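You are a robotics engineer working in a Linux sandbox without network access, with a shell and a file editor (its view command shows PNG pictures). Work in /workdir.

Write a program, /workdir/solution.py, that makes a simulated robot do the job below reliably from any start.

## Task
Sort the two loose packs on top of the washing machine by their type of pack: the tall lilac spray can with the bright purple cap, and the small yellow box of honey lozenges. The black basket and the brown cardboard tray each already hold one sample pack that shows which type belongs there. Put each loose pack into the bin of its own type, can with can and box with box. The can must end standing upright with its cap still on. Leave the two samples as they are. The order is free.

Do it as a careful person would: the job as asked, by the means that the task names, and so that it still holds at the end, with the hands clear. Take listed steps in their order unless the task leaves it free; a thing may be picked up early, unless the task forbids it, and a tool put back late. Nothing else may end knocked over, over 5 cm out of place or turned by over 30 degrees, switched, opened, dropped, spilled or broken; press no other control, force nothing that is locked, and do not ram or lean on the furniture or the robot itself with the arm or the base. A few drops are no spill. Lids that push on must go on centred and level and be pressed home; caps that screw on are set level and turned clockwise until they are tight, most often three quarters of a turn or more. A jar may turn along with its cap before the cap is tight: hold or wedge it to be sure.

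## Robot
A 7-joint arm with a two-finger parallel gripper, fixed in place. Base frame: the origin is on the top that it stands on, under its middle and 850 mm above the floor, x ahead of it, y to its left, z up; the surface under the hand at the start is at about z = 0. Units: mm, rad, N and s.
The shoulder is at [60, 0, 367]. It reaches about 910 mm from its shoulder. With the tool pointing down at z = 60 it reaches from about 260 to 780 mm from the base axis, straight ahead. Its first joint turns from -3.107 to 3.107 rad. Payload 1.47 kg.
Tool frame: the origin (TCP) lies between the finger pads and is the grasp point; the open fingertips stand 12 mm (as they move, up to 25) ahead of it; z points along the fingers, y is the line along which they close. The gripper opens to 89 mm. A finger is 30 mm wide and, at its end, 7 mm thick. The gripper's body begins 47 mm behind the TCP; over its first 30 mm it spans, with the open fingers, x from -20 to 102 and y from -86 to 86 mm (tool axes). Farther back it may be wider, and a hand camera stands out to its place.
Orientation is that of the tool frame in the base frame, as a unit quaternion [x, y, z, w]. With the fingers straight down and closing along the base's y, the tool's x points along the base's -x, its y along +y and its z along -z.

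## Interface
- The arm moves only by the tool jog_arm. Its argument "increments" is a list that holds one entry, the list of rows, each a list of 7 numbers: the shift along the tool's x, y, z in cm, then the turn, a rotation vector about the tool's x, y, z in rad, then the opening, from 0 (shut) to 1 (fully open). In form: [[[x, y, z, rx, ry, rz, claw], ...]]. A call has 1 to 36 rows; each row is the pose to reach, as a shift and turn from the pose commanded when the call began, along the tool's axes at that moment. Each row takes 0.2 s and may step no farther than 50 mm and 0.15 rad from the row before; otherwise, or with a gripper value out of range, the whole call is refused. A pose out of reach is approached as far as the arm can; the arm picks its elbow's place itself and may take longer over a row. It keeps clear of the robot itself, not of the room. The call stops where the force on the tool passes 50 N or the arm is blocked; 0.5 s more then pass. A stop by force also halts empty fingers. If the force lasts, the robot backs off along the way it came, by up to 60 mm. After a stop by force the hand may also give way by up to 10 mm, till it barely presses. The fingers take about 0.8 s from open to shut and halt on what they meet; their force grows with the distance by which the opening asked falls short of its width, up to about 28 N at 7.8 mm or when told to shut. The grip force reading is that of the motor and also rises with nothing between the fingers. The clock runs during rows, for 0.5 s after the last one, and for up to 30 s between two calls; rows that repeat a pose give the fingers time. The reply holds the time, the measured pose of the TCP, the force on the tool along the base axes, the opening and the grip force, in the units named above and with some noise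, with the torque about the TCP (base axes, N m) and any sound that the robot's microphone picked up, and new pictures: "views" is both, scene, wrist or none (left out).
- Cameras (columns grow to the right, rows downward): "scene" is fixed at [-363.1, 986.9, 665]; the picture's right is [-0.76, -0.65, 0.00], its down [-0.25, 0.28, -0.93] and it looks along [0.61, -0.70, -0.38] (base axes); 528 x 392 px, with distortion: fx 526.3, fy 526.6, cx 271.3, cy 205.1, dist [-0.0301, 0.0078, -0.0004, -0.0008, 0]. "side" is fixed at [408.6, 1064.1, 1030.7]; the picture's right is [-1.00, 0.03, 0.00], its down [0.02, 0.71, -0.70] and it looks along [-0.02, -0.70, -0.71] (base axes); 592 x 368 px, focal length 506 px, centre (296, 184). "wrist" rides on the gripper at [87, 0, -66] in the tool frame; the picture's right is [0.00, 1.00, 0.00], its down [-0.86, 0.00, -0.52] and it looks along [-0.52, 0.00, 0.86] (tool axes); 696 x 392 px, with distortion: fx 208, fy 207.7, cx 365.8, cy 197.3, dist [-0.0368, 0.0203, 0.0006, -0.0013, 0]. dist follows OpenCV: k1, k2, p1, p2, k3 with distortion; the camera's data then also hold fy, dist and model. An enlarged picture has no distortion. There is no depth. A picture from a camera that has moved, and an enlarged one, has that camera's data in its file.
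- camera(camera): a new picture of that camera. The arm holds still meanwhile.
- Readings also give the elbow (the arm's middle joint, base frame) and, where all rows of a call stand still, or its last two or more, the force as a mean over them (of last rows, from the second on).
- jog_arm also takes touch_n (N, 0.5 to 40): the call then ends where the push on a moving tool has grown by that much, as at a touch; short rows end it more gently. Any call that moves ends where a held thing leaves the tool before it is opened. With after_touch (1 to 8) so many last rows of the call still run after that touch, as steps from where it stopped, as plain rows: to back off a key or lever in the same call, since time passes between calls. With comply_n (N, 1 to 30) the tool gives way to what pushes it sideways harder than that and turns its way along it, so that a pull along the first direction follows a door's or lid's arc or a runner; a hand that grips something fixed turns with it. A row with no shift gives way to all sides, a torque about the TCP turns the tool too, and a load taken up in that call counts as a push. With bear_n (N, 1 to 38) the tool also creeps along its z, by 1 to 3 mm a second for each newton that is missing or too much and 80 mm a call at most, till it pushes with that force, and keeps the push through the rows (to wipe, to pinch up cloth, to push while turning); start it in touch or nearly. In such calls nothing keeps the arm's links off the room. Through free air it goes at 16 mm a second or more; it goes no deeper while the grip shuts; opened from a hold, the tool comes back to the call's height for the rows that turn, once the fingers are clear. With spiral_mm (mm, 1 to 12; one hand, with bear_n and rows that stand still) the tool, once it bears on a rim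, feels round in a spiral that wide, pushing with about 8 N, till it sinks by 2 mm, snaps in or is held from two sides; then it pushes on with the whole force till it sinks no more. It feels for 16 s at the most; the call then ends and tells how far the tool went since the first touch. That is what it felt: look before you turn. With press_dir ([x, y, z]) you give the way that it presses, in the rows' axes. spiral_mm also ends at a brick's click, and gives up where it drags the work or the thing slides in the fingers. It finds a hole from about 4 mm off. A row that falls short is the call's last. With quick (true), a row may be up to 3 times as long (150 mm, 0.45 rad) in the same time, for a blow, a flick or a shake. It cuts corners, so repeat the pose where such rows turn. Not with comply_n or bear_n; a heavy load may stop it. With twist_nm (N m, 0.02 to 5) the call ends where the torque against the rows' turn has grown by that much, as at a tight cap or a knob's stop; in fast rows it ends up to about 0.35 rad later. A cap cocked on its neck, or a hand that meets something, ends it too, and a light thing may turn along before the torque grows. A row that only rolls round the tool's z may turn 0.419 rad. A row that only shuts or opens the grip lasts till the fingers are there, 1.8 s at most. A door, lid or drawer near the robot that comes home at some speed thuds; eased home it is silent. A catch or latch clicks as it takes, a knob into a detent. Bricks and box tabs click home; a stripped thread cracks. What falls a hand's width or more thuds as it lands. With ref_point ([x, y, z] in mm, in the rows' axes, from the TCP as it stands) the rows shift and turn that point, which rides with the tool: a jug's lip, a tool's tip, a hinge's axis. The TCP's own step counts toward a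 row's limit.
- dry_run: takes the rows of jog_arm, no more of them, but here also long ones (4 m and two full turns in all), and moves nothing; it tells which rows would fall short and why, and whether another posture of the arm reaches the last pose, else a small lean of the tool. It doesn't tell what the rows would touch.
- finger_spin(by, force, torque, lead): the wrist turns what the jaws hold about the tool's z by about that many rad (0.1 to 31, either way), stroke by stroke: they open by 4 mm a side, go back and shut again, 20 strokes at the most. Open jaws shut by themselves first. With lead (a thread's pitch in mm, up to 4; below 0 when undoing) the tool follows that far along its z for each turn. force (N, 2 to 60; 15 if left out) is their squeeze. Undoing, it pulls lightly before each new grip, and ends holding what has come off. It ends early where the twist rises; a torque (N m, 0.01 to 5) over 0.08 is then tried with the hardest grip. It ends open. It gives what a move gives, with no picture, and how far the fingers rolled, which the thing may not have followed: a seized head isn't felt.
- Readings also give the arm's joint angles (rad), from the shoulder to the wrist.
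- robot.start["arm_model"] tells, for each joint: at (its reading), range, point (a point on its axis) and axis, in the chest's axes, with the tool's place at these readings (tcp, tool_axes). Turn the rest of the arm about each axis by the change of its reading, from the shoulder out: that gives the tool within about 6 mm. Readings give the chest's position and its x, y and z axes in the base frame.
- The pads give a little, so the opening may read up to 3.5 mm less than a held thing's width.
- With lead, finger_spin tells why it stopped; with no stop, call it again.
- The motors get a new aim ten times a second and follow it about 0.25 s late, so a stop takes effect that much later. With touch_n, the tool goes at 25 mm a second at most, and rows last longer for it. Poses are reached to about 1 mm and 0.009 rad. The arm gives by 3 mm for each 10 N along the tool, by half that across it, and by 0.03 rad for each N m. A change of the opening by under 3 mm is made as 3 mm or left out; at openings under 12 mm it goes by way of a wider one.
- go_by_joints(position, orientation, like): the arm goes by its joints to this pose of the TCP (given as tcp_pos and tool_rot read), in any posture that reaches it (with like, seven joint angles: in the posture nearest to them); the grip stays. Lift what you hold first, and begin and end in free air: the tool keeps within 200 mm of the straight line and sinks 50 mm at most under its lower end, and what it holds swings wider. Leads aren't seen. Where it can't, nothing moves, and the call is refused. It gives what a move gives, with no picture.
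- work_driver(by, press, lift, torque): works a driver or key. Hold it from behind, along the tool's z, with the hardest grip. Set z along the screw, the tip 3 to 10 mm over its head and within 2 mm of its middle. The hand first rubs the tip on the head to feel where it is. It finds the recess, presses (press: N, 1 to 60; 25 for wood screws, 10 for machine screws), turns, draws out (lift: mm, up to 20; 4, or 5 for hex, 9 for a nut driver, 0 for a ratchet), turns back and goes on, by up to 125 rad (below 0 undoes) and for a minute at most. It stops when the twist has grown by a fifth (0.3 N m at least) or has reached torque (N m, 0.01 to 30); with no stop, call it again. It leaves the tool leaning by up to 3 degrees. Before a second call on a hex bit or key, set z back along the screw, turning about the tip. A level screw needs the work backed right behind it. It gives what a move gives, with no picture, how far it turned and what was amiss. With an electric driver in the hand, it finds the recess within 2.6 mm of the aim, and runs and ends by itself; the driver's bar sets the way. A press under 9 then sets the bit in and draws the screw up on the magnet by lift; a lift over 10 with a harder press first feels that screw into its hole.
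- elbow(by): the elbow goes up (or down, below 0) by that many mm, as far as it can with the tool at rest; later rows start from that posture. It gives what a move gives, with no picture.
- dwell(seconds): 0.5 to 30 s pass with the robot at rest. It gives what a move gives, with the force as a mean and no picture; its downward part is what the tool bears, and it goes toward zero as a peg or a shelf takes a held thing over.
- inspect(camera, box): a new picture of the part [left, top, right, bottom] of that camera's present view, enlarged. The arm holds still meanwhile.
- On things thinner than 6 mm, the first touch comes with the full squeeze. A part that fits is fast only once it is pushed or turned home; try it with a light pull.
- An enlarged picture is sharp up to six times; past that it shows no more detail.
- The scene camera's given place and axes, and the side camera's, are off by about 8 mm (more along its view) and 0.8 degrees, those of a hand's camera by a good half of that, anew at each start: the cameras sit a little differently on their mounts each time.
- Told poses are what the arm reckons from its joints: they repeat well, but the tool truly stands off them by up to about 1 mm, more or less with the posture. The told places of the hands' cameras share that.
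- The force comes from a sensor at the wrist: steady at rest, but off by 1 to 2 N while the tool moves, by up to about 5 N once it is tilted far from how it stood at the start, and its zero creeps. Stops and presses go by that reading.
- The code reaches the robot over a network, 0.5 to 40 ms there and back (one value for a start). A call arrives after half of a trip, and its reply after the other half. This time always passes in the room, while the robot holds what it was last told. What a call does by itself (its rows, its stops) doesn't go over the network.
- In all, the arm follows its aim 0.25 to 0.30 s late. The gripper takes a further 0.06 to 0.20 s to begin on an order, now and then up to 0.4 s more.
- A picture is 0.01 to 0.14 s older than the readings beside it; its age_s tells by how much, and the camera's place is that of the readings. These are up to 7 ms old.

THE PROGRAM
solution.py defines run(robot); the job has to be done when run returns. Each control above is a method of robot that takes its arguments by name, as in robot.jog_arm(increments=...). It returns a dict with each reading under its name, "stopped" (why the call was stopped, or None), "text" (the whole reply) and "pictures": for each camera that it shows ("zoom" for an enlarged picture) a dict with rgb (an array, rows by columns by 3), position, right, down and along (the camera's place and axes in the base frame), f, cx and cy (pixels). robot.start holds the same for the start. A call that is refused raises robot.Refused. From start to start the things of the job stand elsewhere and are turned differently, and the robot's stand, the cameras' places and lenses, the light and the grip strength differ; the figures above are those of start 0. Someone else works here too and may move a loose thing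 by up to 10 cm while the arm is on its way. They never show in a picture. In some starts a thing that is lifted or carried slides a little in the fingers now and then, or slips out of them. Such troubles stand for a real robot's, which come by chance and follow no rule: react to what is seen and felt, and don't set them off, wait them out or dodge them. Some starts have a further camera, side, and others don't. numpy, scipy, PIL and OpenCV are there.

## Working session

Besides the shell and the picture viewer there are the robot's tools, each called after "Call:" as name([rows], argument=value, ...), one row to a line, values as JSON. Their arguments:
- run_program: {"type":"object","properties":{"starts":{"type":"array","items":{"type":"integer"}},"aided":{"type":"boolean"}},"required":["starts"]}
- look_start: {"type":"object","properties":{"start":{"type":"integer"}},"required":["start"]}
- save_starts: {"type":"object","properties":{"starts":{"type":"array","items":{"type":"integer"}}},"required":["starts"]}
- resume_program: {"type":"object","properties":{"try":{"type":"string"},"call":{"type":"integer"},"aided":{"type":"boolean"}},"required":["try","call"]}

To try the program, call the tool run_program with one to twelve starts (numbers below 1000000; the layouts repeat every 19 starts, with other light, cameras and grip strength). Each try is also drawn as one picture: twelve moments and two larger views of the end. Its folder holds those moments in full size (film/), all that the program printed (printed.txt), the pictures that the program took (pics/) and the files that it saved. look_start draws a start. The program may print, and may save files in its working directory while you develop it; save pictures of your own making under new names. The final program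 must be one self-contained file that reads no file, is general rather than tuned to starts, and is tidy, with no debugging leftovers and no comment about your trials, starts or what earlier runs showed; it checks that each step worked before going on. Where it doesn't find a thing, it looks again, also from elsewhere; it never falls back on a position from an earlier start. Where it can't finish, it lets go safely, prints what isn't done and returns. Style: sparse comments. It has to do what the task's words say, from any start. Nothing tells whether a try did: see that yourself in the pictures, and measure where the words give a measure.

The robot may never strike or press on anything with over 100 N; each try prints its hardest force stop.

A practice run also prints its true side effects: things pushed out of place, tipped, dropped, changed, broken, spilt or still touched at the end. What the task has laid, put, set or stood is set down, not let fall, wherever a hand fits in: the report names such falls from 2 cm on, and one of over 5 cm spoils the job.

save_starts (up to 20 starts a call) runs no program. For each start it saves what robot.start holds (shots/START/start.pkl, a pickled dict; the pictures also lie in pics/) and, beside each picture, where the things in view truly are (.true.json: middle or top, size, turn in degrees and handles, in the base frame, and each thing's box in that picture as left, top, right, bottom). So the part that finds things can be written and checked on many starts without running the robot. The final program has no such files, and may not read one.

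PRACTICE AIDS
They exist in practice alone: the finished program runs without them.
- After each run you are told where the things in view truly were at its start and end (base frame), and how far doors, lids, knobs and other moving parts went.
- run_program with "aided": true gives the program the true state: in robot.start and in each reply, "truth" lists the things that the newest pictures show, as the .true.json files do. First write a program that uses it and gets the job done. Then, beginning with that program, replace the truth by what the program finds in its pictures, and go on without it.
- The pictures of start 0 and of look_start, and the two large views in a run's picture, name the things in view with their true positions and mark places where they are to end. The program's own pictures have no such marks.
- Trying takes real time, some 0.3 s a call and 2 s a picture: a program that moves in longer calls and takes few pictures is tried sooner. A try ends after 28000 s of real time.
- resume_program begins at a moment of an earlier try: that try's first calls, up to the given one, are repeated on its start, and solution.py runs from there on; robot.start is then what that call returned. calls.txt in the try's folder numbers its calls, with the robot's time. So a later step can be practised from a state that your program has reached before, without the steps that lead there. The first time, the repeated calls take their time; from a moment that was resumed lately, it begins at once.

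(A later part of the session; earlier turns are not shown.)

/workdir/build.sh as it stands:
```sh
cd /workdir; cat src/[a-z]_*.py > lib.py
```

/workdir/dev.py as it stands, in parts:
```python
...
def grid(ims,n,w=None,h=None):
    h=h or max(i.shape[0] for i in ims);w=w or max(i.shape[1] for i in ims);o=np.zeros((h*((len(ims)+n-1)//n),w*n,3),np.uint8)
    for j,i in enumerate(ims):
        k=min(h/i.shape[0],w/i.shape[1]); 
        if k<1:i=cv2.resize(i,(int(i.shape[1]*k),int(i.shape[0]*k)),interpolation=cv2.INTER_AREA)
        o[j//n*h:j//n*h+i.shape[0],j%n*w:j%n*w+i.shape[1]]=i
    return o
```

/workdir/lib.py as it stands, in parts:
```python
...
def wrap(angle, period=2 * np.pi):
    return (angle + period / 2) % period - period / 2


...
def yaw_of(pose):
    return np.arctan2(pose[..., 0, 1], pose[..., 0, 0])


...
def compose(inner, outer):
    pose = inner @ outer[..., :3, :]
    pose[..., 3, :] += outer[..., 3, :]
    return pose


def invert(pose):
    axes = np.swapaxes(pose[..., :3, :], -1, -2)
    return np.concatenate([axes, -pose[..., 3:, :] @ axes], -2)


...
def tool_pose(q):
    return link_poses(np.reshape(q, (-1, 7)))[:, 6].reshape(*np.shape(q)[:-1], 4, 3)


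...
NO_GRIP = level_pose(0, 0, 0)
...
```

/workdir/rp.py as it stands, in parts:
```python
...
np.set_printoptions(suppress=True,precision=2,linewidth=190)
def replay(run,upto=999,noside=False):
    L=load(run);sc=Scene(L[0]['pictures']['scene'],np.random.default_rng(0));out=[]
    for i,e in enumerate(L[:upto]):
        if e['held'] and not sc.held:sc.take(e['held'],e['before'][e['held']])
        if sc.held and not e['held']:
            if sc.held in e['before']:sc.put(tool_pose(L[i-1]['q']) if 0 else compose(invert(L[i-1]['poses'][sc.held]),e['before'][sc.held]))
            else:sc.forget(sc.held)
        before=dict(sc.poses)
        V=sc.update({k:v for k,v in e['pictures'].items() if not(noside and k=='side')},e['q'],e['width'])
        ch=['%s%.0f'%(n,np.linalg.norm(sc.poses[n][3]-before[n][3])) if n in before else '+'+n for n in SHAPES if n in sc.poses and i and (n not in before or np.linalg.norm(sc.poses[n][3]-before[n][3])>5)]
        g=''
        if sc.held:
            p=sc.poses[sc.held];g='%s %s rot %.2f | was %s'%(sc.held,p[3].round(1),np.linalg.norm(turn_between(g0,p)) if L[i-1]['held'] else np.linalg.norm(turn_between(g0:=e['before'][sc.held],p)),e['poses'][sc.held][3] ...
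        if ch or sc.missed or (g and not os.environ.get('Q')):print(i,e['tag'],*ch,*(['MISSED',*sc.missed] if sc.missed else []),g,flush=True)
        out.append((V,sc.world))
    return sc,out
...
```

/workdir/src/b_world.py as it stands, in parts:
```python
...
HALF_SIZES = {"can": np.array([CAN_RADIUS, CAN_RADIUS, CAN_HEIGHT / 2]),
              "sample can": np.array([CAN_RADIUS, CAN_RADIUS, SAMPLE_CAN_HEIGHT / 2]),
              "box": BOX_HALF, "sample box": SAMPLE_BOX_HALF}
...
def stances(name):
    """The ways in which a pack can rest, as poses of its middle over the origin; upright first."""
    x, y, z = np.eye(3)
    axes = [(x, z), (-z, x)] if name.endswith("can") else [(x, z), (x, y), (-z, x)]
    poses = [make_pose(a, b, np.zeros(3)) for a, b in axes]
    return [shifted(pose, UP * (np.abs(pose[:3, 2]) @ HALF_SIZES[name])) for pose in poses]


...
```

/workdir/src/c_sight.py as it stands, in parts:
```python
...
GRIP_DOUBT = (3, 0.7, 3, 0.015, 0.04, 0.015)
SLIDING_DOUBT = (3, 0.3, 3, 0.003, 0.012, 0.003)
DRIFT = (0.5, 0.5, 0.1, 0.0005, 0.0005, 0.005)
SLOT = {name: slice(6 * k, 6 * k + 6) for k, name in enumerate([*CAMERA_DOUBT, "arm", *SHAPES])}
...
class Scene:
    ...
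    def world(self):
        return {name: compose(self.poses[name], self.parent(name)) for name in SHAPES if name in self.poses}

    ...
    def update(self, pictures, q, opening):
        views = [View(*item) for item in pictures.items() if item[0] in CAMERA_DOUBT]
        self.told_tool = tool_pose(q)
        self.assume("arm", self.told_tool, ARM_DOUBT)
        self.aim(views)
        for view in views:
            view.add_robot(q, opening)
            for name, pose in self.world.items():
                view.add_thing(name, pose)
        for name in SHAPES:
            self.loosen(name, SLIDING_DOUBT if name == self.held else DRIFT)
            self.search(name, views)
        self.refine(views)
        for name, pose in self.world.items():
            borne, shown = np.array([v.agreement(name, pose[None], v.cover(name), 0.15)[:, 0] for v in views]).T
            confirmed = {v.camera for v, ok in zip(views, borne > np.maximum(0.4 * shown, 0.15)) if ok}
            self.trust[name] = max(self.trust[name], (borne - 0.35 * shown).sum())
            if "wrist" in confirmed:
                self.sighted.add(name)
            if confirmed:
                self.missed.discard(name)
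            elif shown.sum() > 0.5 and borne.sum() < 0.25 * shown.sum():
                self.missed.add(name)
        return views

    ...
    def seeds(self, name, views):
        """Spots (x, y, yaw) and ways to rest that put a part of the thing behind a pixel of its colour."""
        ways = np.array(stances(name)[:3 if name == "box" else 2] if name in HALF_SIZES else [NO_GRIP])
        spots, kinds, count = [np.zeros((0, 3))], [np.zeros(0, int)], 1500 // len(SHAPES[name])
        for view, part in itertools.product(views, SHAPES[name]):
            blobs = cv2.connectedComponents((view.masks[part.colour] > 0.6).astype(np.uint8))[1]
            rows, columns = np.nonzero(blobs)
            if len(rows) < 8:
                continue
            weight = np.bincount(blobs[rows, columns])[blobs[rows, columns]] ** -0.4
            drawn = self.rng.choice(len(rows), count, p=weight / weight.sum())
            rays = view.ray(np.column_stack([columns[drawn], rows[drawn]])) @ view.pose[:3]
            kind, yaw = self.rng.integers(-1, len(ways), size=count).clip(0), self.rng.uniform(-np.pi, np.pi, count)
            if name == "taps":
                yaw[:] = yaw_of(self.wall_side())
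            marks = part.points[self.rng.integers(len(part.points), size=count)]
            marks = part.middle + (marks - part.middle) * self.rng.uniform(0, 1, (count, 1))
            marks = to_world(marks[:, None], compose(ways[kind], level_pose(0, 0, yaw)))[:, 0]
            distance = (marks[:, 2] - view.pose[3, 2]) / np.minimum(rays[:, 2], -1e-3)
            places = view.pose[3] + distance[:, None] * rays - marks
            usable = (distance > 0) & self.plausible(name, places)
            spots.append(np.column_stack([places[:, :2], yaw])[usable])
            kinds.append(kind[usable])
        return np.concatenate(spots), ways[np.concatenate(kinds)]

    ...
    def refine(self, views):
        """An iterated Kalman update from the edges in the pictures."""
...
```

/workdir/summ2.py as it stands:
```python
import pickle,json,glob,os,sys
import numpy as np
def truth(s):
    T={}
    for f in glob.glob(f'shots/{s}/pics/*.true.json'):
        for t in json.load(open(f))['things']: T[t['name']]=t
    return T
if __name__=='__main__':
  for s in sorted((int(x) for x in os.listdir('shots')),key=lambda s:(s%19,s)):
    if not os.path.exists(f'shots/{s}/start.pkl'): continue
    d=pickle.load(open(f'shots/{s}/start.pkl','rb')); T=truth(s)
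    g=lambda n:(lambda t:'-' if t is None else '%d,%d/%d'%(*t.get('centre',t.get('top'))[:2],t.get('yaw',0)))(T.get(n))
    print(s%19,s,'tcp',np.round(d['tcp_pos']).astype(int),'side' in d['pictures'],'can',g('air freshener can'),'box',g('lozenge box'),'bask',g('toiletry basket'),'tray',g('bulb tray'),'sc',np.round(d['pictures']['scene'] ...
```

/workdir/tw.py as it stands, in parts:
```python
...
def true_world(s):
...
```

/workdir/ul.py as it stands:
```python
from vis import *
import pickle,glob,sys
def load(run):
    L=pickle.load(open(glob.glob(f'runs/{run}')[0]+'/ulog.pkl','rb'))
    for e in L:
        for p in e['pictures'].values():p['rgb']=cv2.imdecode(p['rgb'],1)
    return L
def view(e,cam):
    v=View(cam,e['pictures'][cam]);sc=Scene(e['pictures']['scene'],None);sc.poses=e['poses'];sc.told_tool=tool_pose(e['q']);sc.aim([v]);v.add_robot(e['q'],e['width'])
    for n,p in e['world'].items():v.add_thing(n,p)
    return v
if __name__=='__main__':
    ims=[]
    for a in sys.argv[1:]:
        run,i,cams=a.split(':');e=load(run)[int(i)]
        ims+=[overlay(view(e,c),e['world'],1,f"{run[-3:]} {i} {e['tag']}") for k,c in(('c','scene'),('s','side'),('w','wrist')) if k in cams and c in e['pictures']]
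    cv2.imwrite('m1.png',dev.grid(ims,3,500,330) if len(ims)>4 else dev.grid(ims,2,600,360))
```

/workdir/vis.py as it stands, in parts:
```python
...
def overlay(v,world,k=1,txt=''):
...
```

```bash
cd /workdir && export OMP_NUM_THREADS=1 OPENBLAS_NUM_THREADS=1 && sed -i 's/        out.append((V,sc.world))/        if i in keep:out.append((i,V,sc.world))/; s/def replay(run,upto=999,noside=False)/def replay(run,upto=999,noside=False,keep=())/' rp.py && cat > d3.py <<'E'
from rp import *
run,cams=sys.argv[1:3];K=[int(x) for x in sys.argv[3:]]
sc,out=replay(run,max(K)+1,keep=K,noside=bool(os.environ.get('NOSIDE')))
ims=[overlay(v,w,1,str(i)) for i,V,w in out for v in V if {'scene':'c','side':'s','wrist':'w'}[v.camera] in cams]
cv2.imwrite('m1.png',dev.grid(ims,2,696,392) if len(ims)<7 else dev.grid(ims,3,500,300))
E
Q=1 python d3.py 013_start45 w 8 9 11 12 13 14
```

```text
1 survey +sample can +taps 
11 travel box6 box [-3.6  0.4 38.4] rot 0.01 | was [-5. -0. 44.]
13 travel box6 box [-8.2 -0.3 46.4] rot 0.02 | was [-8. -0. 47.]
14 travel box5 box [-9.9  1.1 51. ] rot 0.02 | was [-10.   1.  51.]
```

View /workdir/m1.png

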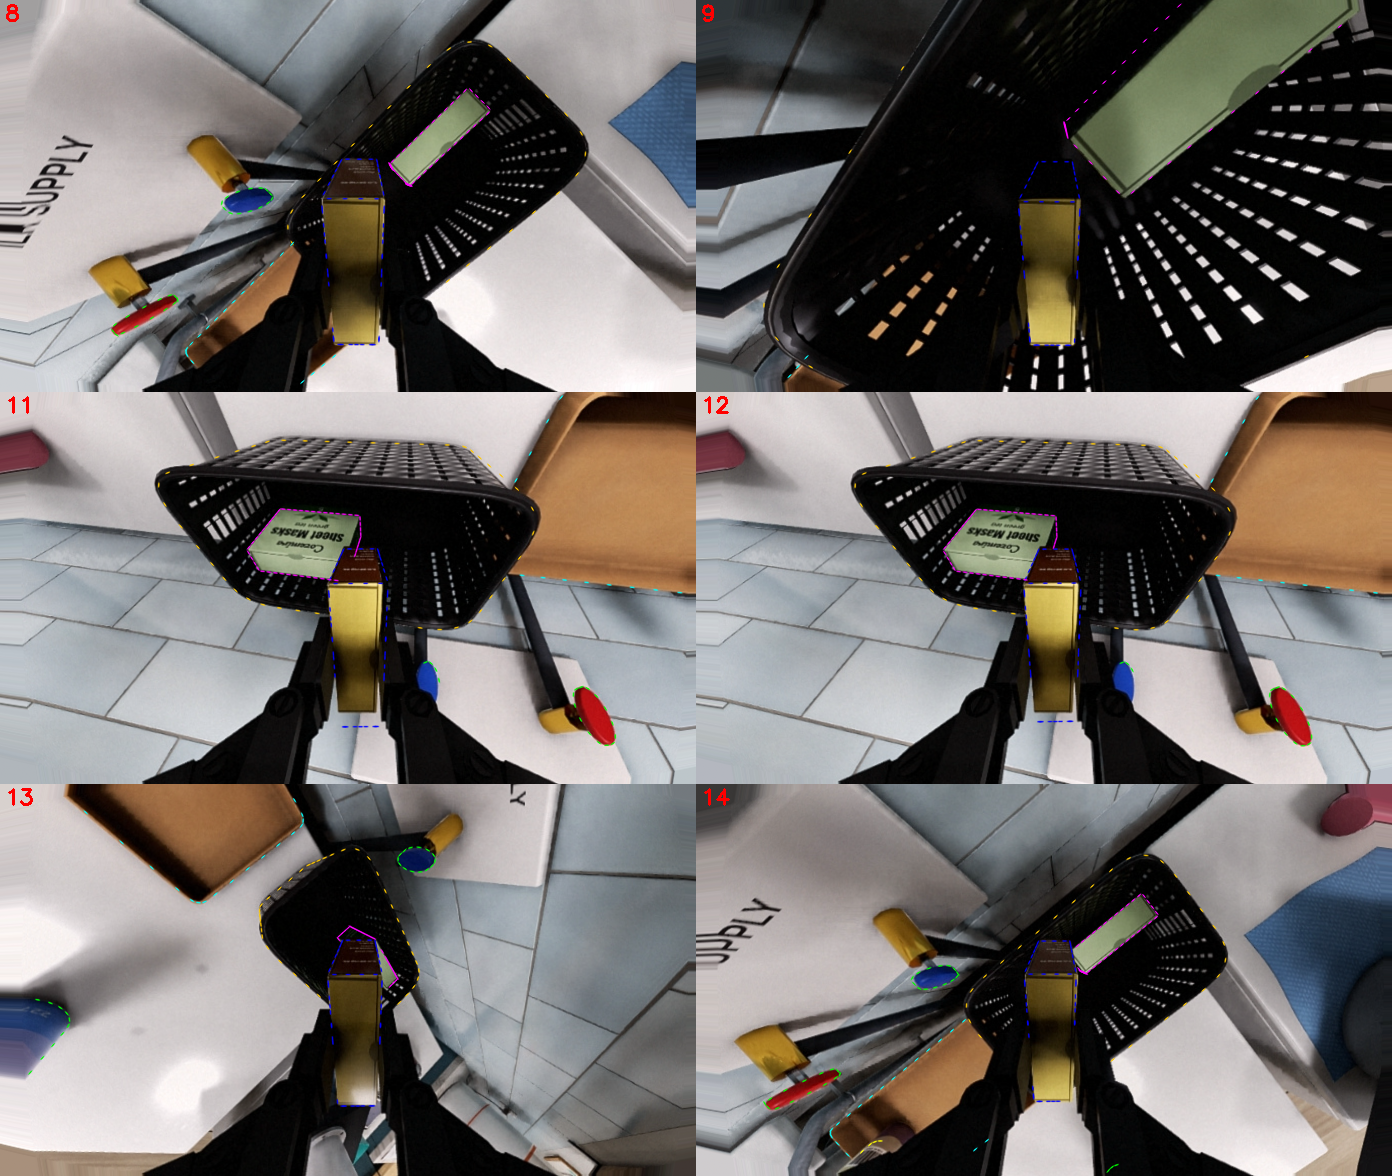

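```bash
cd /workdir && export OMP_NUM_THREADS=1 OPENBLAS_NUM_THREADS=1 && python - <<'E'
p='src/c_sight.py';s=open(p).read()
s=s.replace("SLIDING_DOUBT = (3, 0.3, 3, 0.003, 0.012, 0.003)","SLIDING_DOUBT = (2, 0.3, 2, 0.003, 0.012, 0.003)\nSINKING_DOUBT = 12.0")
s=s.replace("""        self.refine(views)
        for name, pose in self.world.items():
            borne""","""        if self.held:
            sinking = np.append(SINKING_DOUBT * self.told_tool[:3, 2] * (1, 0, 1), np.zeros(3))
            self.covariance[SLOT[self.held], SLOT[self.held]] += np.outer(sinking, sinking)
        self.refine(views)
        for name, pose in self.world.items():
            borne""")
open(p,'w').write(s)
E
bash build.sh; (python rp.py 013_start45 > p1.txt &  python sq.py '0*' > p2.txt; wait); cat p1.txt; tail -10 p2.txt
```

```text
== runs/013_start45
1 survey +sample can +taps 
6 pick box [-2.5 -0.2 30.9] rot 0.01 | was [-2. -0. 31.]
7 travel box [-4.5  0.7 30.5] rot 0.01 | was [-4.  1. 31.]
8 travel box [-4.3  0.9 32.7] rot 0.01 | was [-4.  1. 33.]
9 place box [-5.4  1.2 33.9] rot 0.01 | was [-25.   1.  31.]
10 recover box [-6.3  1.3 34.2] rot 0.01 | was [-21.   1.  29.]
11 travel box6 box [-4.1  0.3 39.6] rot 0.01 | was [-5. -0. 44.]
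12 recover box [-5.2 -0.4 42.9] rot 0.01 | was [-6. -1. 47.]
13 travel box [-8.3 -0.2 46.6] rot 0.02 | was [-8. -0. 47.]
14 travel box5 box [-10.1   1.1  51.2] rot 0.01 | was [-10.   1.  51.]
15 recover box [-9.3  1.6 50.8] rot 0.02 | was [-9.  2. 51.]
16 travel box [-9.3  1.8 51.9] rot 0.01 | was [-9.  2. 51.]
17 travel box [-8.9  2.  51.1] rot 0.02 | was [-9.  2. 51.]
18 place box [-9.9  1.4 50.7] rot 0.02 | was [-10.   1.  50.]
23 pick box [-1.4  1.4 24. ] rot 0.01 | was [-1.  1. 24.]
24 recover +box 
29 pick can [-39.6   1.1  26.1] rot 0.00 | was [-40.   1.  26.]
30 travel can [-39.8   0.7  25.1] rot 0.01 | was [-40.   1.  25.]
31 travel can [-43.4   0.7  26.3] rot 0.00 | was [-43.   1.  26.]
32 place can [-42.7   0.8  26.6] rot 0.00 | was [-43.   1.  27.]
33 touch_down can [-42.3   0.6  26.5] rot 0.01 | was [-42.   1.  26.]
38 pick box [ 6.7 -1.  14.1] rot 0.04 | was [ 6. -1. 14.]
39 recover +box 
44 pick box [-12.1   0.1  15.5] rot 0.05 | was [-12.   0.  15.]
45 recover +box 
49 pick box [ 5.4 -1.2 14.7] rot 0.01 | was [ 5. -1. 15.]
50 travel box47 box [-33.2   0.5  41.9] rot 0.02 | was [-33.  -0.  42.]
51 recover box [-33.6   1.2  43.4] rot 0.04 | was [-33.   1.  43.]
52 travel box [-33.1   1.4  40.9] rot 0.03 | was [-33.   1.  40.]
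53 travel box [-32.7   1.2  40.1] rot 0.01 | was [-33.   1.  40.]
54 recover box [-32.7   1.   40.2] rot 0.02 | was [-33.   1.  40.]
55 travel box [-33.    1.3  42.2] rot 0.03 | was [-33.   1.  42.]
56 recover +box 
60 pick box [-8.8 -0.3 12.5] rot 0.02 | was [-9. -0. 13.]
61 travel box [-6.9 -1.2 12.9] rot 0.01 | was [-7. -1. 13.]
62 place box [-6.3 -1.4 12.5] rot 0.01 | was [-6. -1. 12.]
67 pick box24 box [ 8.1 -0.7 61.4] rot 0.03 | was [ 8. -1. 62.]
68 recover box [ 8.  -0.5 61.9] rot 0.04 | was [ 8. -0. 62.]
69 travel box [10.1 -0.9 59.5] rot 0.03 | was [10. -1. 59.]
70 travel box [10.8 -1.2 58.4] rot 0.02 | was [11. -1. 58.]
71 place box [10.9 -1.3 59. ] rot 0.02 | was [12. -1. 59.]
73 survey MISSED box 
  cam [ 1.  -1.6 -2.3] [-0.38 -0.4   0.41]
basket      [2.8 0.3 0.3] [4.  1.  0.6] [6.3 1.6 1.3]
tray        [2.9 0.4 0.2] [5.3 0.8 0.5] [7.2 1.  0.8]
can         [2.  0.5 0.2] [3.8 1.1 0.3] [5.3 1.6 1. ]
box         [3.2 0.4 0.4] [5.  2.7 0.8] [9.4 6.7 8.4]
sample can  [3.7 0.6 0.2] [7.9 1.6 0.4] [150.9  75.8  90.1]
sample box  [3.1 0.7 0.4] [4.8 1.3 0.7] [6.5 1.6 1.2]
taps        [3.  0.7 0.3] [4.8 1.4 1. ] [6.8 2.  1.9]
box held    [2.  0.4 0.3] [3.6 1.7 0.8] [ 76.2 131.9  17.8]
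can held    [2.  0.8 0.5] [2.9 1.5 2.6] [5.  2.6 7.2]
```

```bash
cd /workdir && export OMP_NUM_THREADS=1 OPENBLAS_NUM_THREADS=1 && grep -B1 -A2 -E "runs/" p2.txt | cut -c1-150 | head -80; cat > d4.py <<'E'
from ul import *
ims=[]
for a in sys.argv[1:]:
    run,i=a.split(':');e=load(run)[int(i)]
    v=view(e,'wrist');o=overlay(v,{'box':e['world']['box']},1,str(i))
    m=np.dstack([v.masks['brown'],v.masks['yellow'],v.masks['yellow']])
    ims.append(np.hstack([o[:,150:550],(m*255).astype(np.uint8)[:,150:550]]))
cv2.imwrite('m1.png',dev.grid(ims,2,800,392))
E
python d4.py 013_start45:11 013_start45:73 013_start45:72 013_start46:46
```

```text
(no output)
```

View /workdir/m1.png

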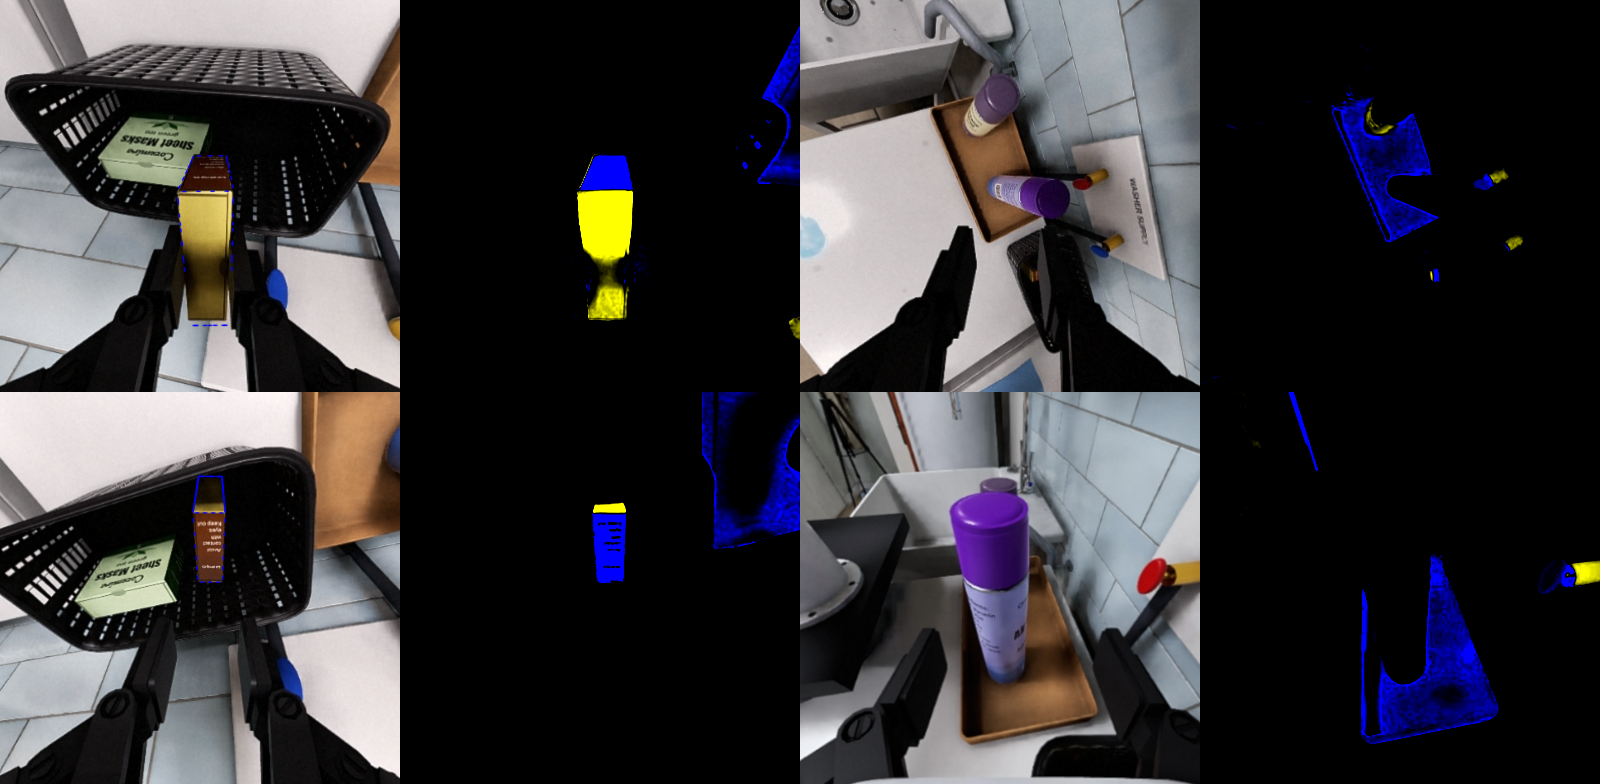

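```bash
cd /workdir && export OMP_NUM_THREADS=1 OPENBLAS_NUM_THREADS=1 && cut -c1-150 p2.txt | grep -v "  cam" | head -60
```

```text
008_start1
 1 survey   bet:   2  0  -0 tay:   5 -0  -0 can:   4  1   0 box:   9 -3  -8 san:   7 -0   0 sox:   1  2  -0 tps:   4  0  -0  |
17 survey   bet:   1 -0  -0 tay:   3 -0  -0 can:   3  1   1 box:   2  1  -0 san:   5 -0   0 sox:   1  1  -0 tps:   3  1  -0  |
009_start10
 1 survey   bet:   2 -0  -0 tay:   4 -0   1 can:   4  0   0 box:   2 -0  -0 san:   2  0   0 sox:   1  1   0 tps:   4  1   0  | sample can
17 survey   bet:   3  0  -1 tay:   2 -0   0 can:   3  1   0 box:   2 -0   0 san:   4 -1   0 sox:   3  0  -0 tps:   2  1   0  |
009_start8
 1 survey   bet:   6 -1  -0 tay:   3  0   0 can:   4  0   0 box:   5  0   0 san:   4  0   0 sox:   7  0   0 tps:   6  1   0  |
16 survey   bet:   3 -0  -0 tay:   2  1   0 can:   1  0   0 box:   4 -0   1 san:   0 -1   0 sox:   4  1  -0 tps:   3  1   0  |
010_start0
 1 survey   bet:   3 -1  -1 tay:   6 -0  -0 can:   2  1   0 box:   3 -0  -0 san:   7  1   0 sox:   4 -0  -1 tps:   7 -0   1  | sample can
 6 after tr bet:   2 -1  -0 tay:   6 -0  -0 can:   3  1   0 box:  76132 -18 san:   6 -0   0 sox:   3 -0  -1 tps:   5  0   0  box |
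010_start11
 1 survey   bet:   2 -0  -0 tay:   4  0  -0 can:   1  0   0 box:   1 -0  -1 san:   3  0   0 sox:   2  1   1 tps:   4  1  -0  |
16 survey   bet:   2 -1  -0 tay:   2 -0  -0 can:   0  0   0 box:   0  1  -0 san:   2 -1   0 sox:   2  1   0 tps:   3  0  -1  |
010_start13
 1 survey   bet:   3 -0  -0 tay:   3  0  -0 can:   1 -0   0 box:   0 -0  -0 san:   4  0   0 sox:   3  1  -0 tps:   2  2   0  |
16 survey   bet:   3  0   0 tay:   2  1   0 can:   3  0   1 box:   3  1   1 san:   3 -0   0 sox:   3  2  -0 tps:   2  2   0  |
010_start16
 1 survey   bet:   3 -0   0 tay:   0 -1  -0 can:   3  0   0 box:   3  0  -0 san:   2 -0   0 sox:   2  1  -0 tps:   2  0   0  |
16 survey   bet:   3 -0  -0 tay:   2 -0  -0 can:   2 -0   0 box:   3  2   1 san:   2 -1   0 sox:   4  1  -1 tps:   4  0   0  |
010_start18
 1 survey   bet:   3 -1   0 tay:   3 -1  -0 can:   1  0   0 box:   3  1  -0 san: 150-76  90 sox:   3  0   0 tps:   3 -0   0  | sample can
16 survey   bet:   3 -1   0 tay:   2 -1  -0 can:   1 -1   0 box:   3 -0   0 san:  24-12  90 sox:   3  1  -0 tps:   3  0   0  |
010_start22
 1 survey   bet:   6 -0  -0 tay:   7  0  -0 can:   2  1   0 box:   3  1  -1 san:   8  1   0 sox:   6 -1  -0 tps:   6  1  -0  |
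16 survey   bet:   2  0  -0 tay:   4  0  -0 can:   4  1   0 box:   9 -1   1 san:   5 -1   0 sox:   5  0  -1 tps:   4  1  -1  |
010_start26
 1 survey   bet:   4 -0  -0 tay:   6 -0  -0 can:   1  1   0 box:   3 -0  -0 san:   3  0   0 sox:   3  1   0 tps:   2  1  -0  |
16 survey   bet:   3 -0  -0 tay:   2  1  -0 can:   3 -0   0 box:   5  1  -1 san:   3 -1   0 sox:   5  1  -0 tps:   3  1  -0  |
010_start28
 1 survey   bet:   1 -0  -0 tay:   2  1   0 can:   0  0   0 box:   3 -0  -0 san:   2 -0   0 sox:   2  1  -0 tps:   1  1   0  | box
16 survey   bet:   1 -1  -0 tay:   2 -1   0 can:   4  0   1 box:   4 -0   1 san:   4 -2   0 sox:   1  1  -0 tps:   3 -0   0  |
basket      [2.8 0.3 0.3] [4.  1.  0.6] [6.3 1.6 1.3]
tray        [2.9 0.4 0.2] [5.3 0.8 0.5] [7.2 1.  0.8]
can         [2.  0.5 0.2] [3.8 1.1 0.3] [5.3 1.6 1. ]
box         [3.2 0.4 0.4] [5.  2.7 0.8] [9.4 6.7 8.4]
sample can  [3.7 0.6 0.2] [7.9 1.6 0.4] [150.9  75.8  90.1]
sample box  [3.1 0.7 0.4] [4.8 1.3 0.7] [6.5 1.6 1.2]
taps        [3.  0.7 0.3] [4.8 1.4 1. ] [6.8 2.  1.9]
box held    [2.  0.4 0.3] [3.6 1.7 0.8] [ 76.2 131.9  17.8]
can held    [2.  0.8 0.5] [2.9 1.5 2.6] [5.  2.6 7.2]
```

```bash
cd /workdir && export OMP_NUM_THREADS=1 OPENBLAS_NUM_THREADS=1 && python - <<'E'
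p='src/c_sight.py';s=open(p).read()
s=s.replace("""np.array(stances(name)[:3 if name == "box" else 2] if name in HALF_SIZES else [NO_GRIP])""","""np.array(stances(name) if name in HALF_SIZES else [NO_GRIP])""")
open(p,'w').write(s)
p='src/b_world.py';s=open(p).read()
s=s.replace("""    axes = [(x, z), (-z, x)] if name.endswith("can") else [(x, z), (x, y), (-z, x)]
""","""    axes = [(x, z)] + {"can": [(-z, x)], "box": [(x, y), (-z, x)]}.get(name, [])
""")
open(p,'w').write(s)
E
bash build.sh; V=1 CAM=wrist,scene python sq.py '010_start18' 0 1 16 | cut -c1-170
```

```text
010_start18
 0 start    bet:   2 -0   1 tay:   7 -0   0 can:   6 -0   0 box:   4 -0   0 san:   --       sox:   2  1   0 tps:   3  0   0  | box can tray sample can
 1 survey   bet:   3 -1   0 tay:   2 -0   0 can:   2  0   0 box:   3  1   0 san:   --       sox:   3  0   0 tps:   2  0   0  | sample can
 2 standoff bet:   3 -1   0 tay:   3 -0   0 can:   2  0   0 box:   3  0   0 san:   --       sox:   4  1   0 tps:   3  1   0  | sample can
 3 near box bet:   4 -1  -0 tay:   3 -0   0 can:   3  0   0 box:   3  0   0 san:   --       sox:   4  1   0 tps:   3  1   0  | sample can
 4 near box bet:   4 -1  -0 tay:   4 -0   0 can:   2  1   0 box:   2 -0   0 san:   --       sox:   4  1   0 tps:   4  1   0  | sample can
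 5 lifted b bet:   4 -1  -0 tay:   4 -0  -0 can:   2  1   0 box:   3 -0   0 san:   --       sox:   4  1   0 tps:   4  1   0  | sample can
 6 over box bet:   2 -1  -0 tay:   1 -0   0 can:   2  1   0 box:   1  0  -0 san:   --       sox:   1  1  -0 tps:   1  0   0  | sample can
 7 low box  bet:   2 -1  -0 tay:   2 -0   0 can:   2  1   0 box:   1 -0  -0 san:   --       sox:   1  1  -1 tps:   1  0   0  | sample can
 8 done box bet:   2 -1  -0 tay:   2 -0   0 can:   2  1   0 box:   0 -0  -0 san:   --       sox:   1  0  -0 tps:   1  0   0  | sample can
 9 standoff bet:   3 -1  -0 tay:   2 -0  -0 can:   2  1   0 box:   2  0  -0 san:   --       sox:   2  1  -0 tps:   2  1   0  | sample can
10 near can bet:   3 -1  -0 tay:   2 -0  -0 can:   2  1   0 box:   2  0  -0 san:   --       sox:   2  1  -0 tps:   2  1   0  | sample can
11 near can bet:   3 -1  -0 tay:   2 -0   0 can:   2  1   0 box:   3  0  -0 san:   --       sox:   2  1  -0 tps:   3  1   0  | sample can
12 lifted c bet:   3 -1  -0 tay:   2 -1   0 can:   2  1   6 box:   3  0  -0 san:   --       sox:   3  1  -0 tps:   3  1   0 [6] | sample can
13 over can bet:   3 -1  -0 tay:   2 -1  -0 can:   1  1   7 box:   3  0  -0 san:   --       sox:   3  1  -0 tps:   3  1   0 [7] | sample can
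14 low can  bet:   3 -1  -0 tay:   2 -1  -0 can:   2  0   7 box:   3  0  -0 san:   --       sox:   3  1   0 tps:   2  1   0 [7] | sample can
15 done can bet:   3 -1  -0 tay:   2 -0  -0 can:   1 -0   0 box:   3  0  -0 san:   --       sox:   3  1   0 tps:   2  0   0  | sample can
16 survey   bet:   3 -1   0 tay:   2 -0  -0 can:   1 -0   0 box:   3  0   0 san:   --       sox:   3  1  -0 tps:   2  1   0  | sample can
  cam [-5.2 -0.1  6.1] [0.23 0.09 0.13]
basket      [2.9 1.1 0.1] [4.  1.4 0.2] [4.3 1.5 0.3]
tray        [2.2 0.4 0.1] [3.7 0.5 0.3] [4.  0.5 0.4]
can         [1.9 0.7 0.1] [2.4 0.8 0.2] [2.5 0.8 0.2]
box         [2.7 0.1 0.2] [3.  0.4 0.2] [3.3 0.9 0.3]
sample box  [2.9 0.7 0.3] [4.2 1.  0.5] [4.4 1.  0.6]
taps        [2.5 0.5 0.3] [3.4 0.8 0.4] [3.6 0.8 0.4]
box held    [0.8 0.3 0. ] [2.5 0.3 0.2] [3.  0.3 0.2]
can held    [1.8 0.6 6.9] [2.3 1.2 7.1] [2.4 1.3 7.1]
```

View /workdir/m1.png

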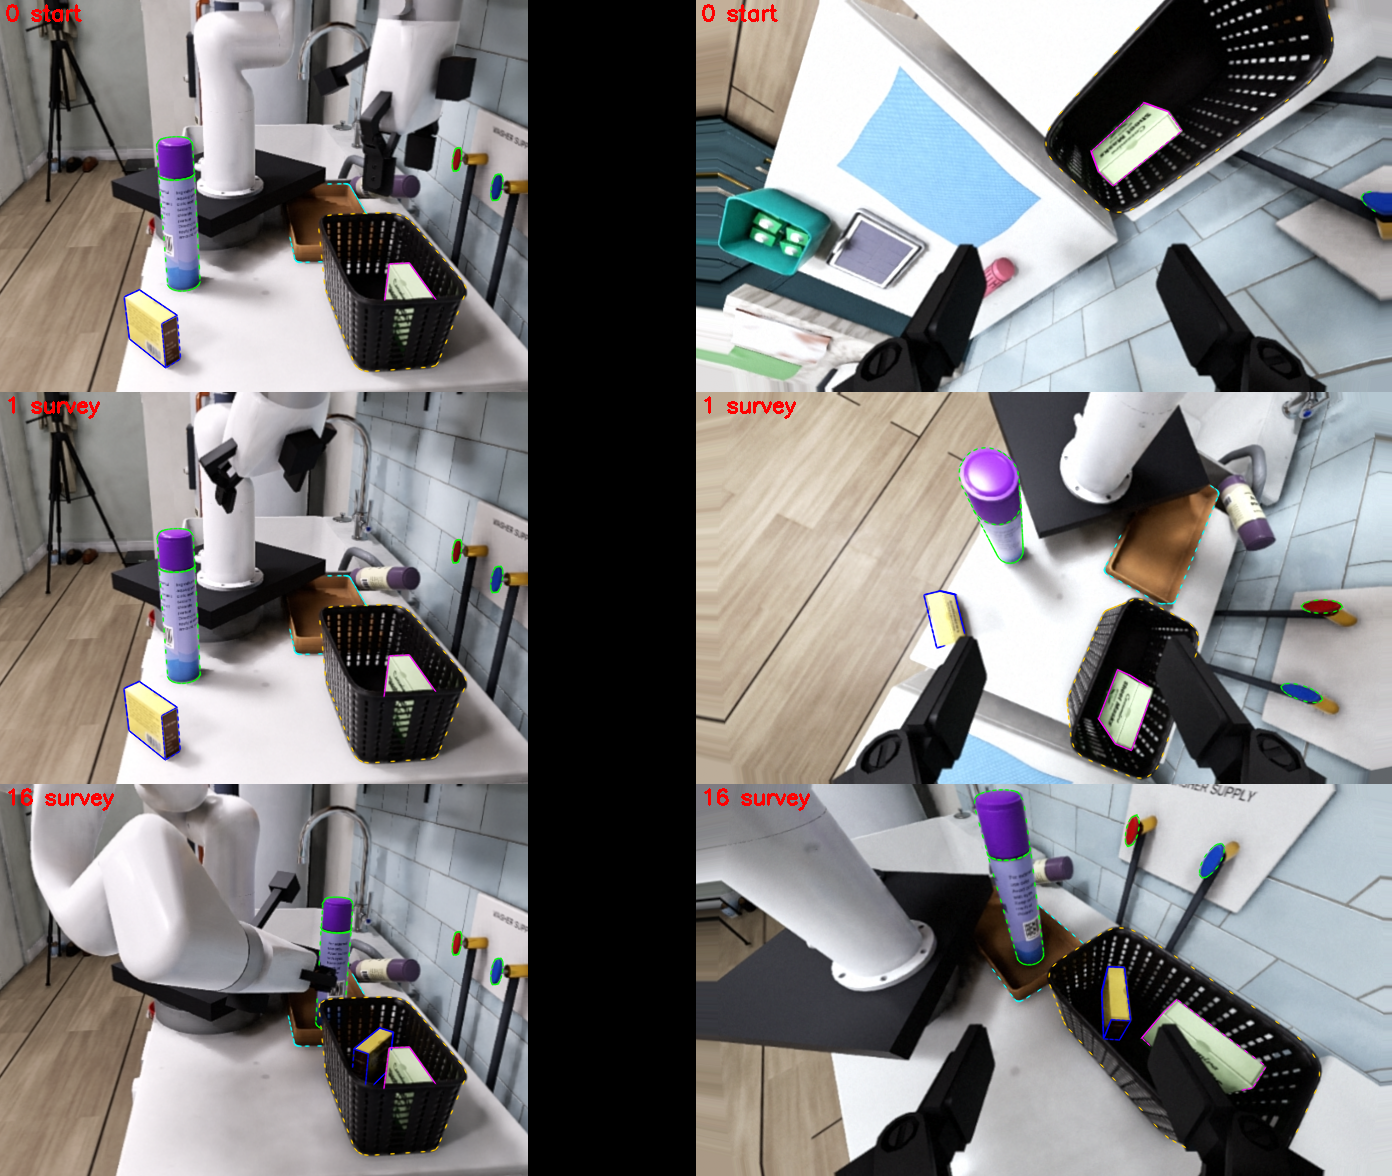

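```bash
cd /workdir && export OMP_NUM_THREADS=1 OPENBLAS_NUM_THREADS=1 && python - <<'E'
p='src/b_world.py';s=open(p).read()
s=s.replace("""    axes = [(x, z)] + {"can": [(-z, x)], "box": [(x, y), (-z, x)]}.get(name, [])
""","""    axes = [(x, z), (-z, x)] if name.endswith("can") else [(x, z), (x, y), (-z, x)]
""")
open(p,'w').write(s)
E
bash build.sh; cat tw.py; python - <<'E'
from tw import *
np.set_printoptions(suppress=True,precision=0,linewidth=170)
for s in range(19):
    if s==2:continue
    w=true_world(s);T=invert(w['taps'])
    f=lambda p:compose(p,T)
    print(s,'robot',f(NO_GRIP)[3,:2],'%4.0f'%np.degrees(yaw_of(f(NO_GRIP))),*['%s %s'%(n,f(w[n])[3,:2]) for n in('can','box','basket','tray')],'boxyaw %.0f'%np.degrees(wrap(yaw_of(f(w['box'])),np.pi)))
E
```

```text
from lib import *
import dev,os
from summ2 import truth
def true_world(s):
    T={}
    for k in range(s%19,200,19):
        if os.path.exists(f'/workdir/shots/{k}/start.pkl'): T.update(truth(k))
    T.update(truth(s))
    P=lambda t,z=None:level_pose(*t.get('centre',t.get('top'))[:2],np.radians(t['yaw']),t.get('centre',[0,0,0])[2] if z is None else z)
    w={'can':P(T['air freshener can'],122.5),'box':P(T['lozenge box']),'basket':P(T['toiletry basket'],0),'tray':P(T['bulb tray'],0)}
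    w['sample can']=P(T['disinfectant can'],103.5) if 'disinfectant can' in T else compose(level_pose(-100,0,0,103.5),w['tray'])
    w['sample box']=compose(level_pose(50,25,0,48),w['basket'])
    n=w['basket'][1]
    if 'washer cold valve' in T: v=np.array(T['washer cold valve']['centre'])*[1,1,0]-70*w['basket'][0]
    else:
        u=w['basket'][0];v=n*454+u*(w['basket'][3]@u-160);print('guess taps',s)
    w['taps']=shifted(level_pose(0,0,np.radians(T['toiletry basket']['yaw'])),v)
    return w
0 robot [ 520. -454.]  135 can [ -35. -306.] box [ 247. -397.] basket [160. -88.] tray [-140. -108.] boxyaw -13
1 robot [ 520. -404.] -180 can [ -30. -499.] box [ 254. -474.] basket [ 160. -293.] tray [-140. -313.] boxyaw -1
3 robot [ 520. -454.]  135 can [ -30. -395.] box [ 108. -266.] basket [ 160. -105.] tray [-140. -125.] boxyaw 28
4 robot [-180. -454.]   90 can [  35. -408.] box [ 139. -299.] basket [ 160. -104.] tray [-140. -124.] boxyaw 6
5 robot [ 520. -454.]  135 can [ -30. -480.] box [  81. -533.] basket [ 160. -315.] tray [-141. -335.] boxyaw -24
6 robot [ 520. -404.]  135 can [  26. -383.] box [ 199. -412.] basket [ 160. -203.] tray [-140. -223.] boxyaw -45
7 robot [ 520. -454.]  135 can [  -1. -391.] box [ 241. -307.] basket [160. -86.] tray [-140. -105.] boxyaw -34
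8 robot [-180. -454.]   90 can [  21. -385.] box [  76. -295.] basket [ 160. -107.] tray [-140. -127.] boxyaw 11
9 robot [-180. -454.]   90 can [ -26. -251.] box [ 241. -333.] basket [160. -90.] tray [-140. -110.] boxyaw 3
10 robot [-180. -455.]   45 can [  18. -537.] box [ 230. -409.] basket [ 160. -202.] tray [-158. -214.] boxyaw 48
11 robot [ 520. -454.]  135 can [  32. -503.] box [ 273. -432.] basket [ 159. -297.] tray [-140. -317.] boxyaw -88
12 robot [ 520. -454.]  135 can [  -6. -404.] box [ 129. -317.] basket [ 160. -136.] tray [-141. -157.] boxyaw 79
13 robot [-180. -454.]   90 can [  27. -409.] box [ 120. -363.] basket [160. -78.] tray [-140.  -98.] boxyaw -78
guess taps 14
14 robot [ 520. -454.]  135 can [ -45. -507.] box [  96. -518.] basket [ 160. -339.] tray [-141. -359.] boxyaw -84
15 robot [ 520. -404.]  135 can [ -45. -453.] box [ 112. -431.] basket [ 160. -289.] tray [-141. -310.] boxyaw 53
16 robot [ 520. -454.]  135 can [  30. -470.] box [ 124. -429.] basket [ 160. -299.] tray [-140. -319.] boxyaw 2
17 robot [-180. -454.]   90 can [  33. -340.] box [ 148. -442.] basket [ 160. -117.] tray [-140. -137.] boxyaw 41
18 robot [-180. -455.]   45 can [  36. -496.] box [ 200. -528.] basket [ 161. -206.] tray [-159. -218.] boxyaw 41
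```

```bash
cd /workdir && export OMP_NUM_THREADS=1 OPENBLAS_NUM_THREADS=1 && python ul.py 013_start46:44:csw 013_start46:45:csw 013_start46:46:csw; python - <<'E'
from ul import *
np.set_printoptions(suppress=True,precision=2,linewidth=170)
L=load('013_start46')
for i in (44,45,46,47):
    e=L[i];print(i,tool_pose(e['q']).ravel(),e['world']['can'][2:].ravel())
E
```

```text
44 [   0.05    0.26    0.96    0.98   -0.18   -0.      0.17    0.95   -0.26  325.5  -106.76  205.38] [  0.01   0.     1.   326.5  -93.42 150.02]
45 [   0.05    0.27    0.96    0.99   -0.17   -0.      0.16    0.95   -0.27  325.57 -105.11  183.71] [  0.     0.01   1.   325.67 -93.69 128.06]
46 [   0.05    0.27    0.96    0.99   -0.17   -0.      0.16    0.95   -0.27  310.93 -193.09  208.83] [  0.    -0.     1.   306.91 -99.39 126.77]
47 [   0.43   -0.16    0.89    0.53   -0.76   -0.39    0.73    0.64   -0.24  215.58 -429.12  232.94] [  0.    -0.     1.   306.65 -99.24 126.43]
```

View /workdir/m1.png

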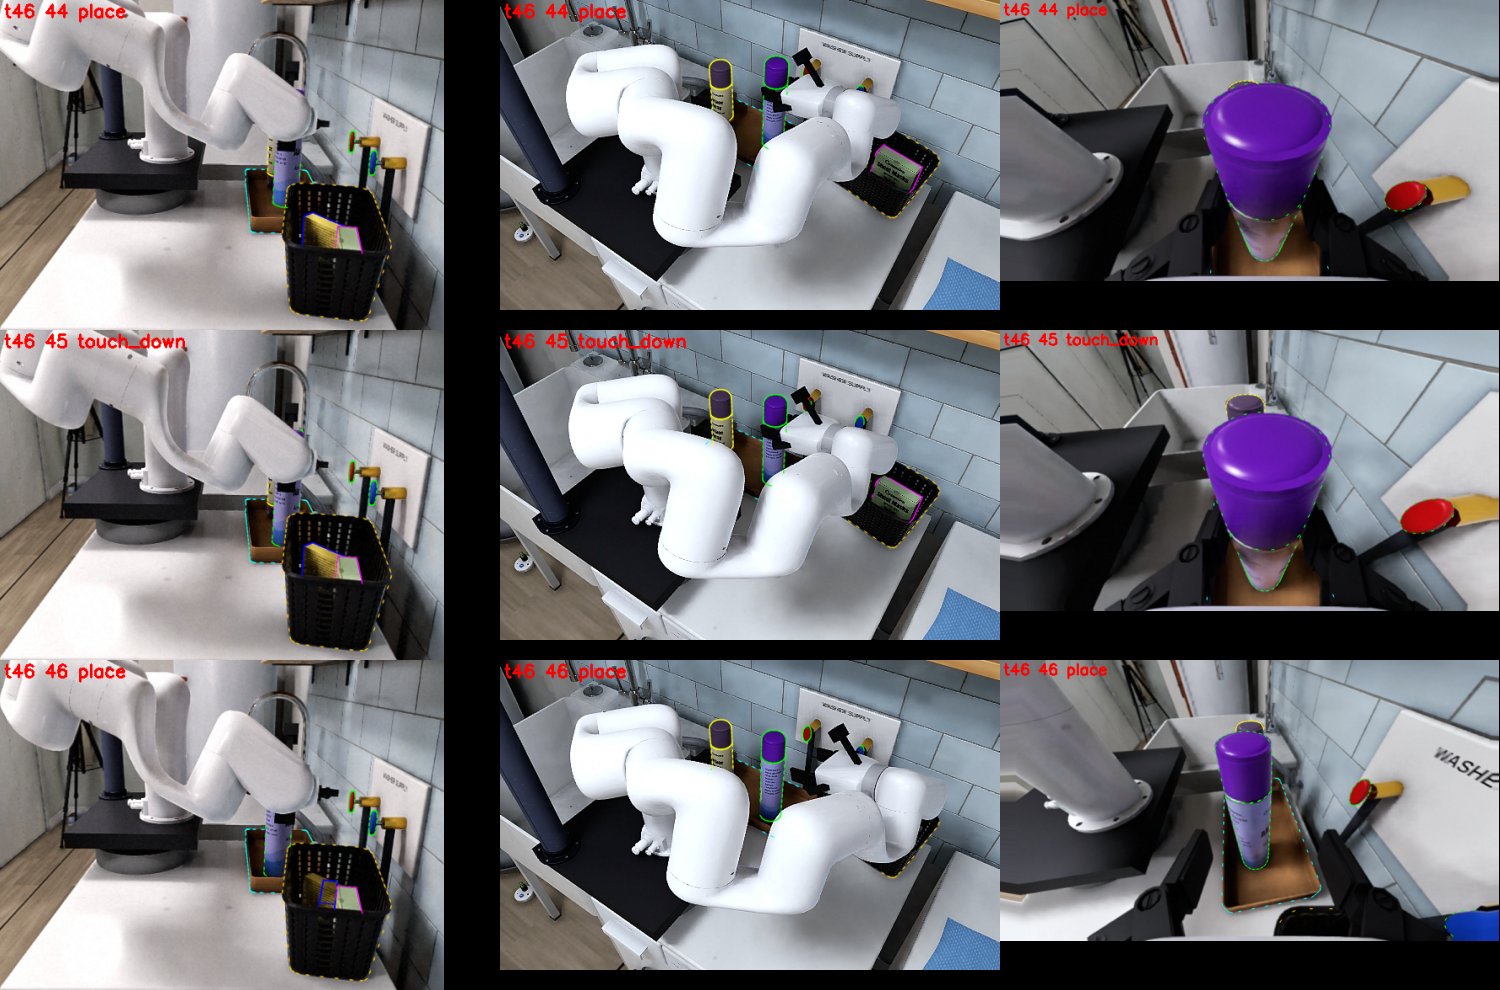

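```bash
cd /workdir && for f in runs/01[123]*/trace.txt; do echo "$f: $(grep -A3 touch_down $f | grep ' place tcp' | grep -v grip | cut -c1-110 | tr '\n' '|')"; done; cat runs/013_start46/printed.txt | tail -5; grep -n -i -E "sound|thud|click" -r runs/013_start46/*.txt | head
```

```text
runs/011_start0/trace.txt: look 24 place tcp [634. 260. 203.] w 81.5 missed unsighted |
runs/011_start1/trace.txt: look 21 place tcp [570.  -5. 179.] w 81.6 missed unsighted |
runs/012_start41/trace.txt: look 21 place tcp [610. 283. 180.] w 81.5 missed unsighted |
runs/012_start42/trace.txt: look 19 place tcp [ 323. -166.  202.] w 81.7 missed unsighted |
runs/012_start43/trace.txt: look 19 place tcp [556. 267. 217.] w 82.3 missed unsighted |
runs/012_start44/trace.txt: look 18 place tcp [554. 239. 215.] w 82.3 missed unsighted |
runs/012_start45/trace.txt: 
runs/012_start46/trace.txt: 
runs/012_start47/trace.txt: look 19 place tcp [ 316. -155.  202.] w 82.4 missed unsighted |
runs/012_start48/trace.txt: 
runs/013_start45/trace.txt: look 34 place tcp [634. 255. 222.] w 82.4 missed unsighted |
runs/013_start46/trace.txt: look 46 place tcp [ 311. -193.  209.] w 81.6 can20 box36 missed unsighted sample box box basket |
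runs/013_start48/trace.txt: look 21 place tcp [274.  30. 201.] w 81.5 missed unsighted |
Looking again: the pack has slid in the fingers
Looking again: the can leans in the fingers
Looking again: the pack has slid in the fingers
The box is in its bin.
The can is in its bin.
```

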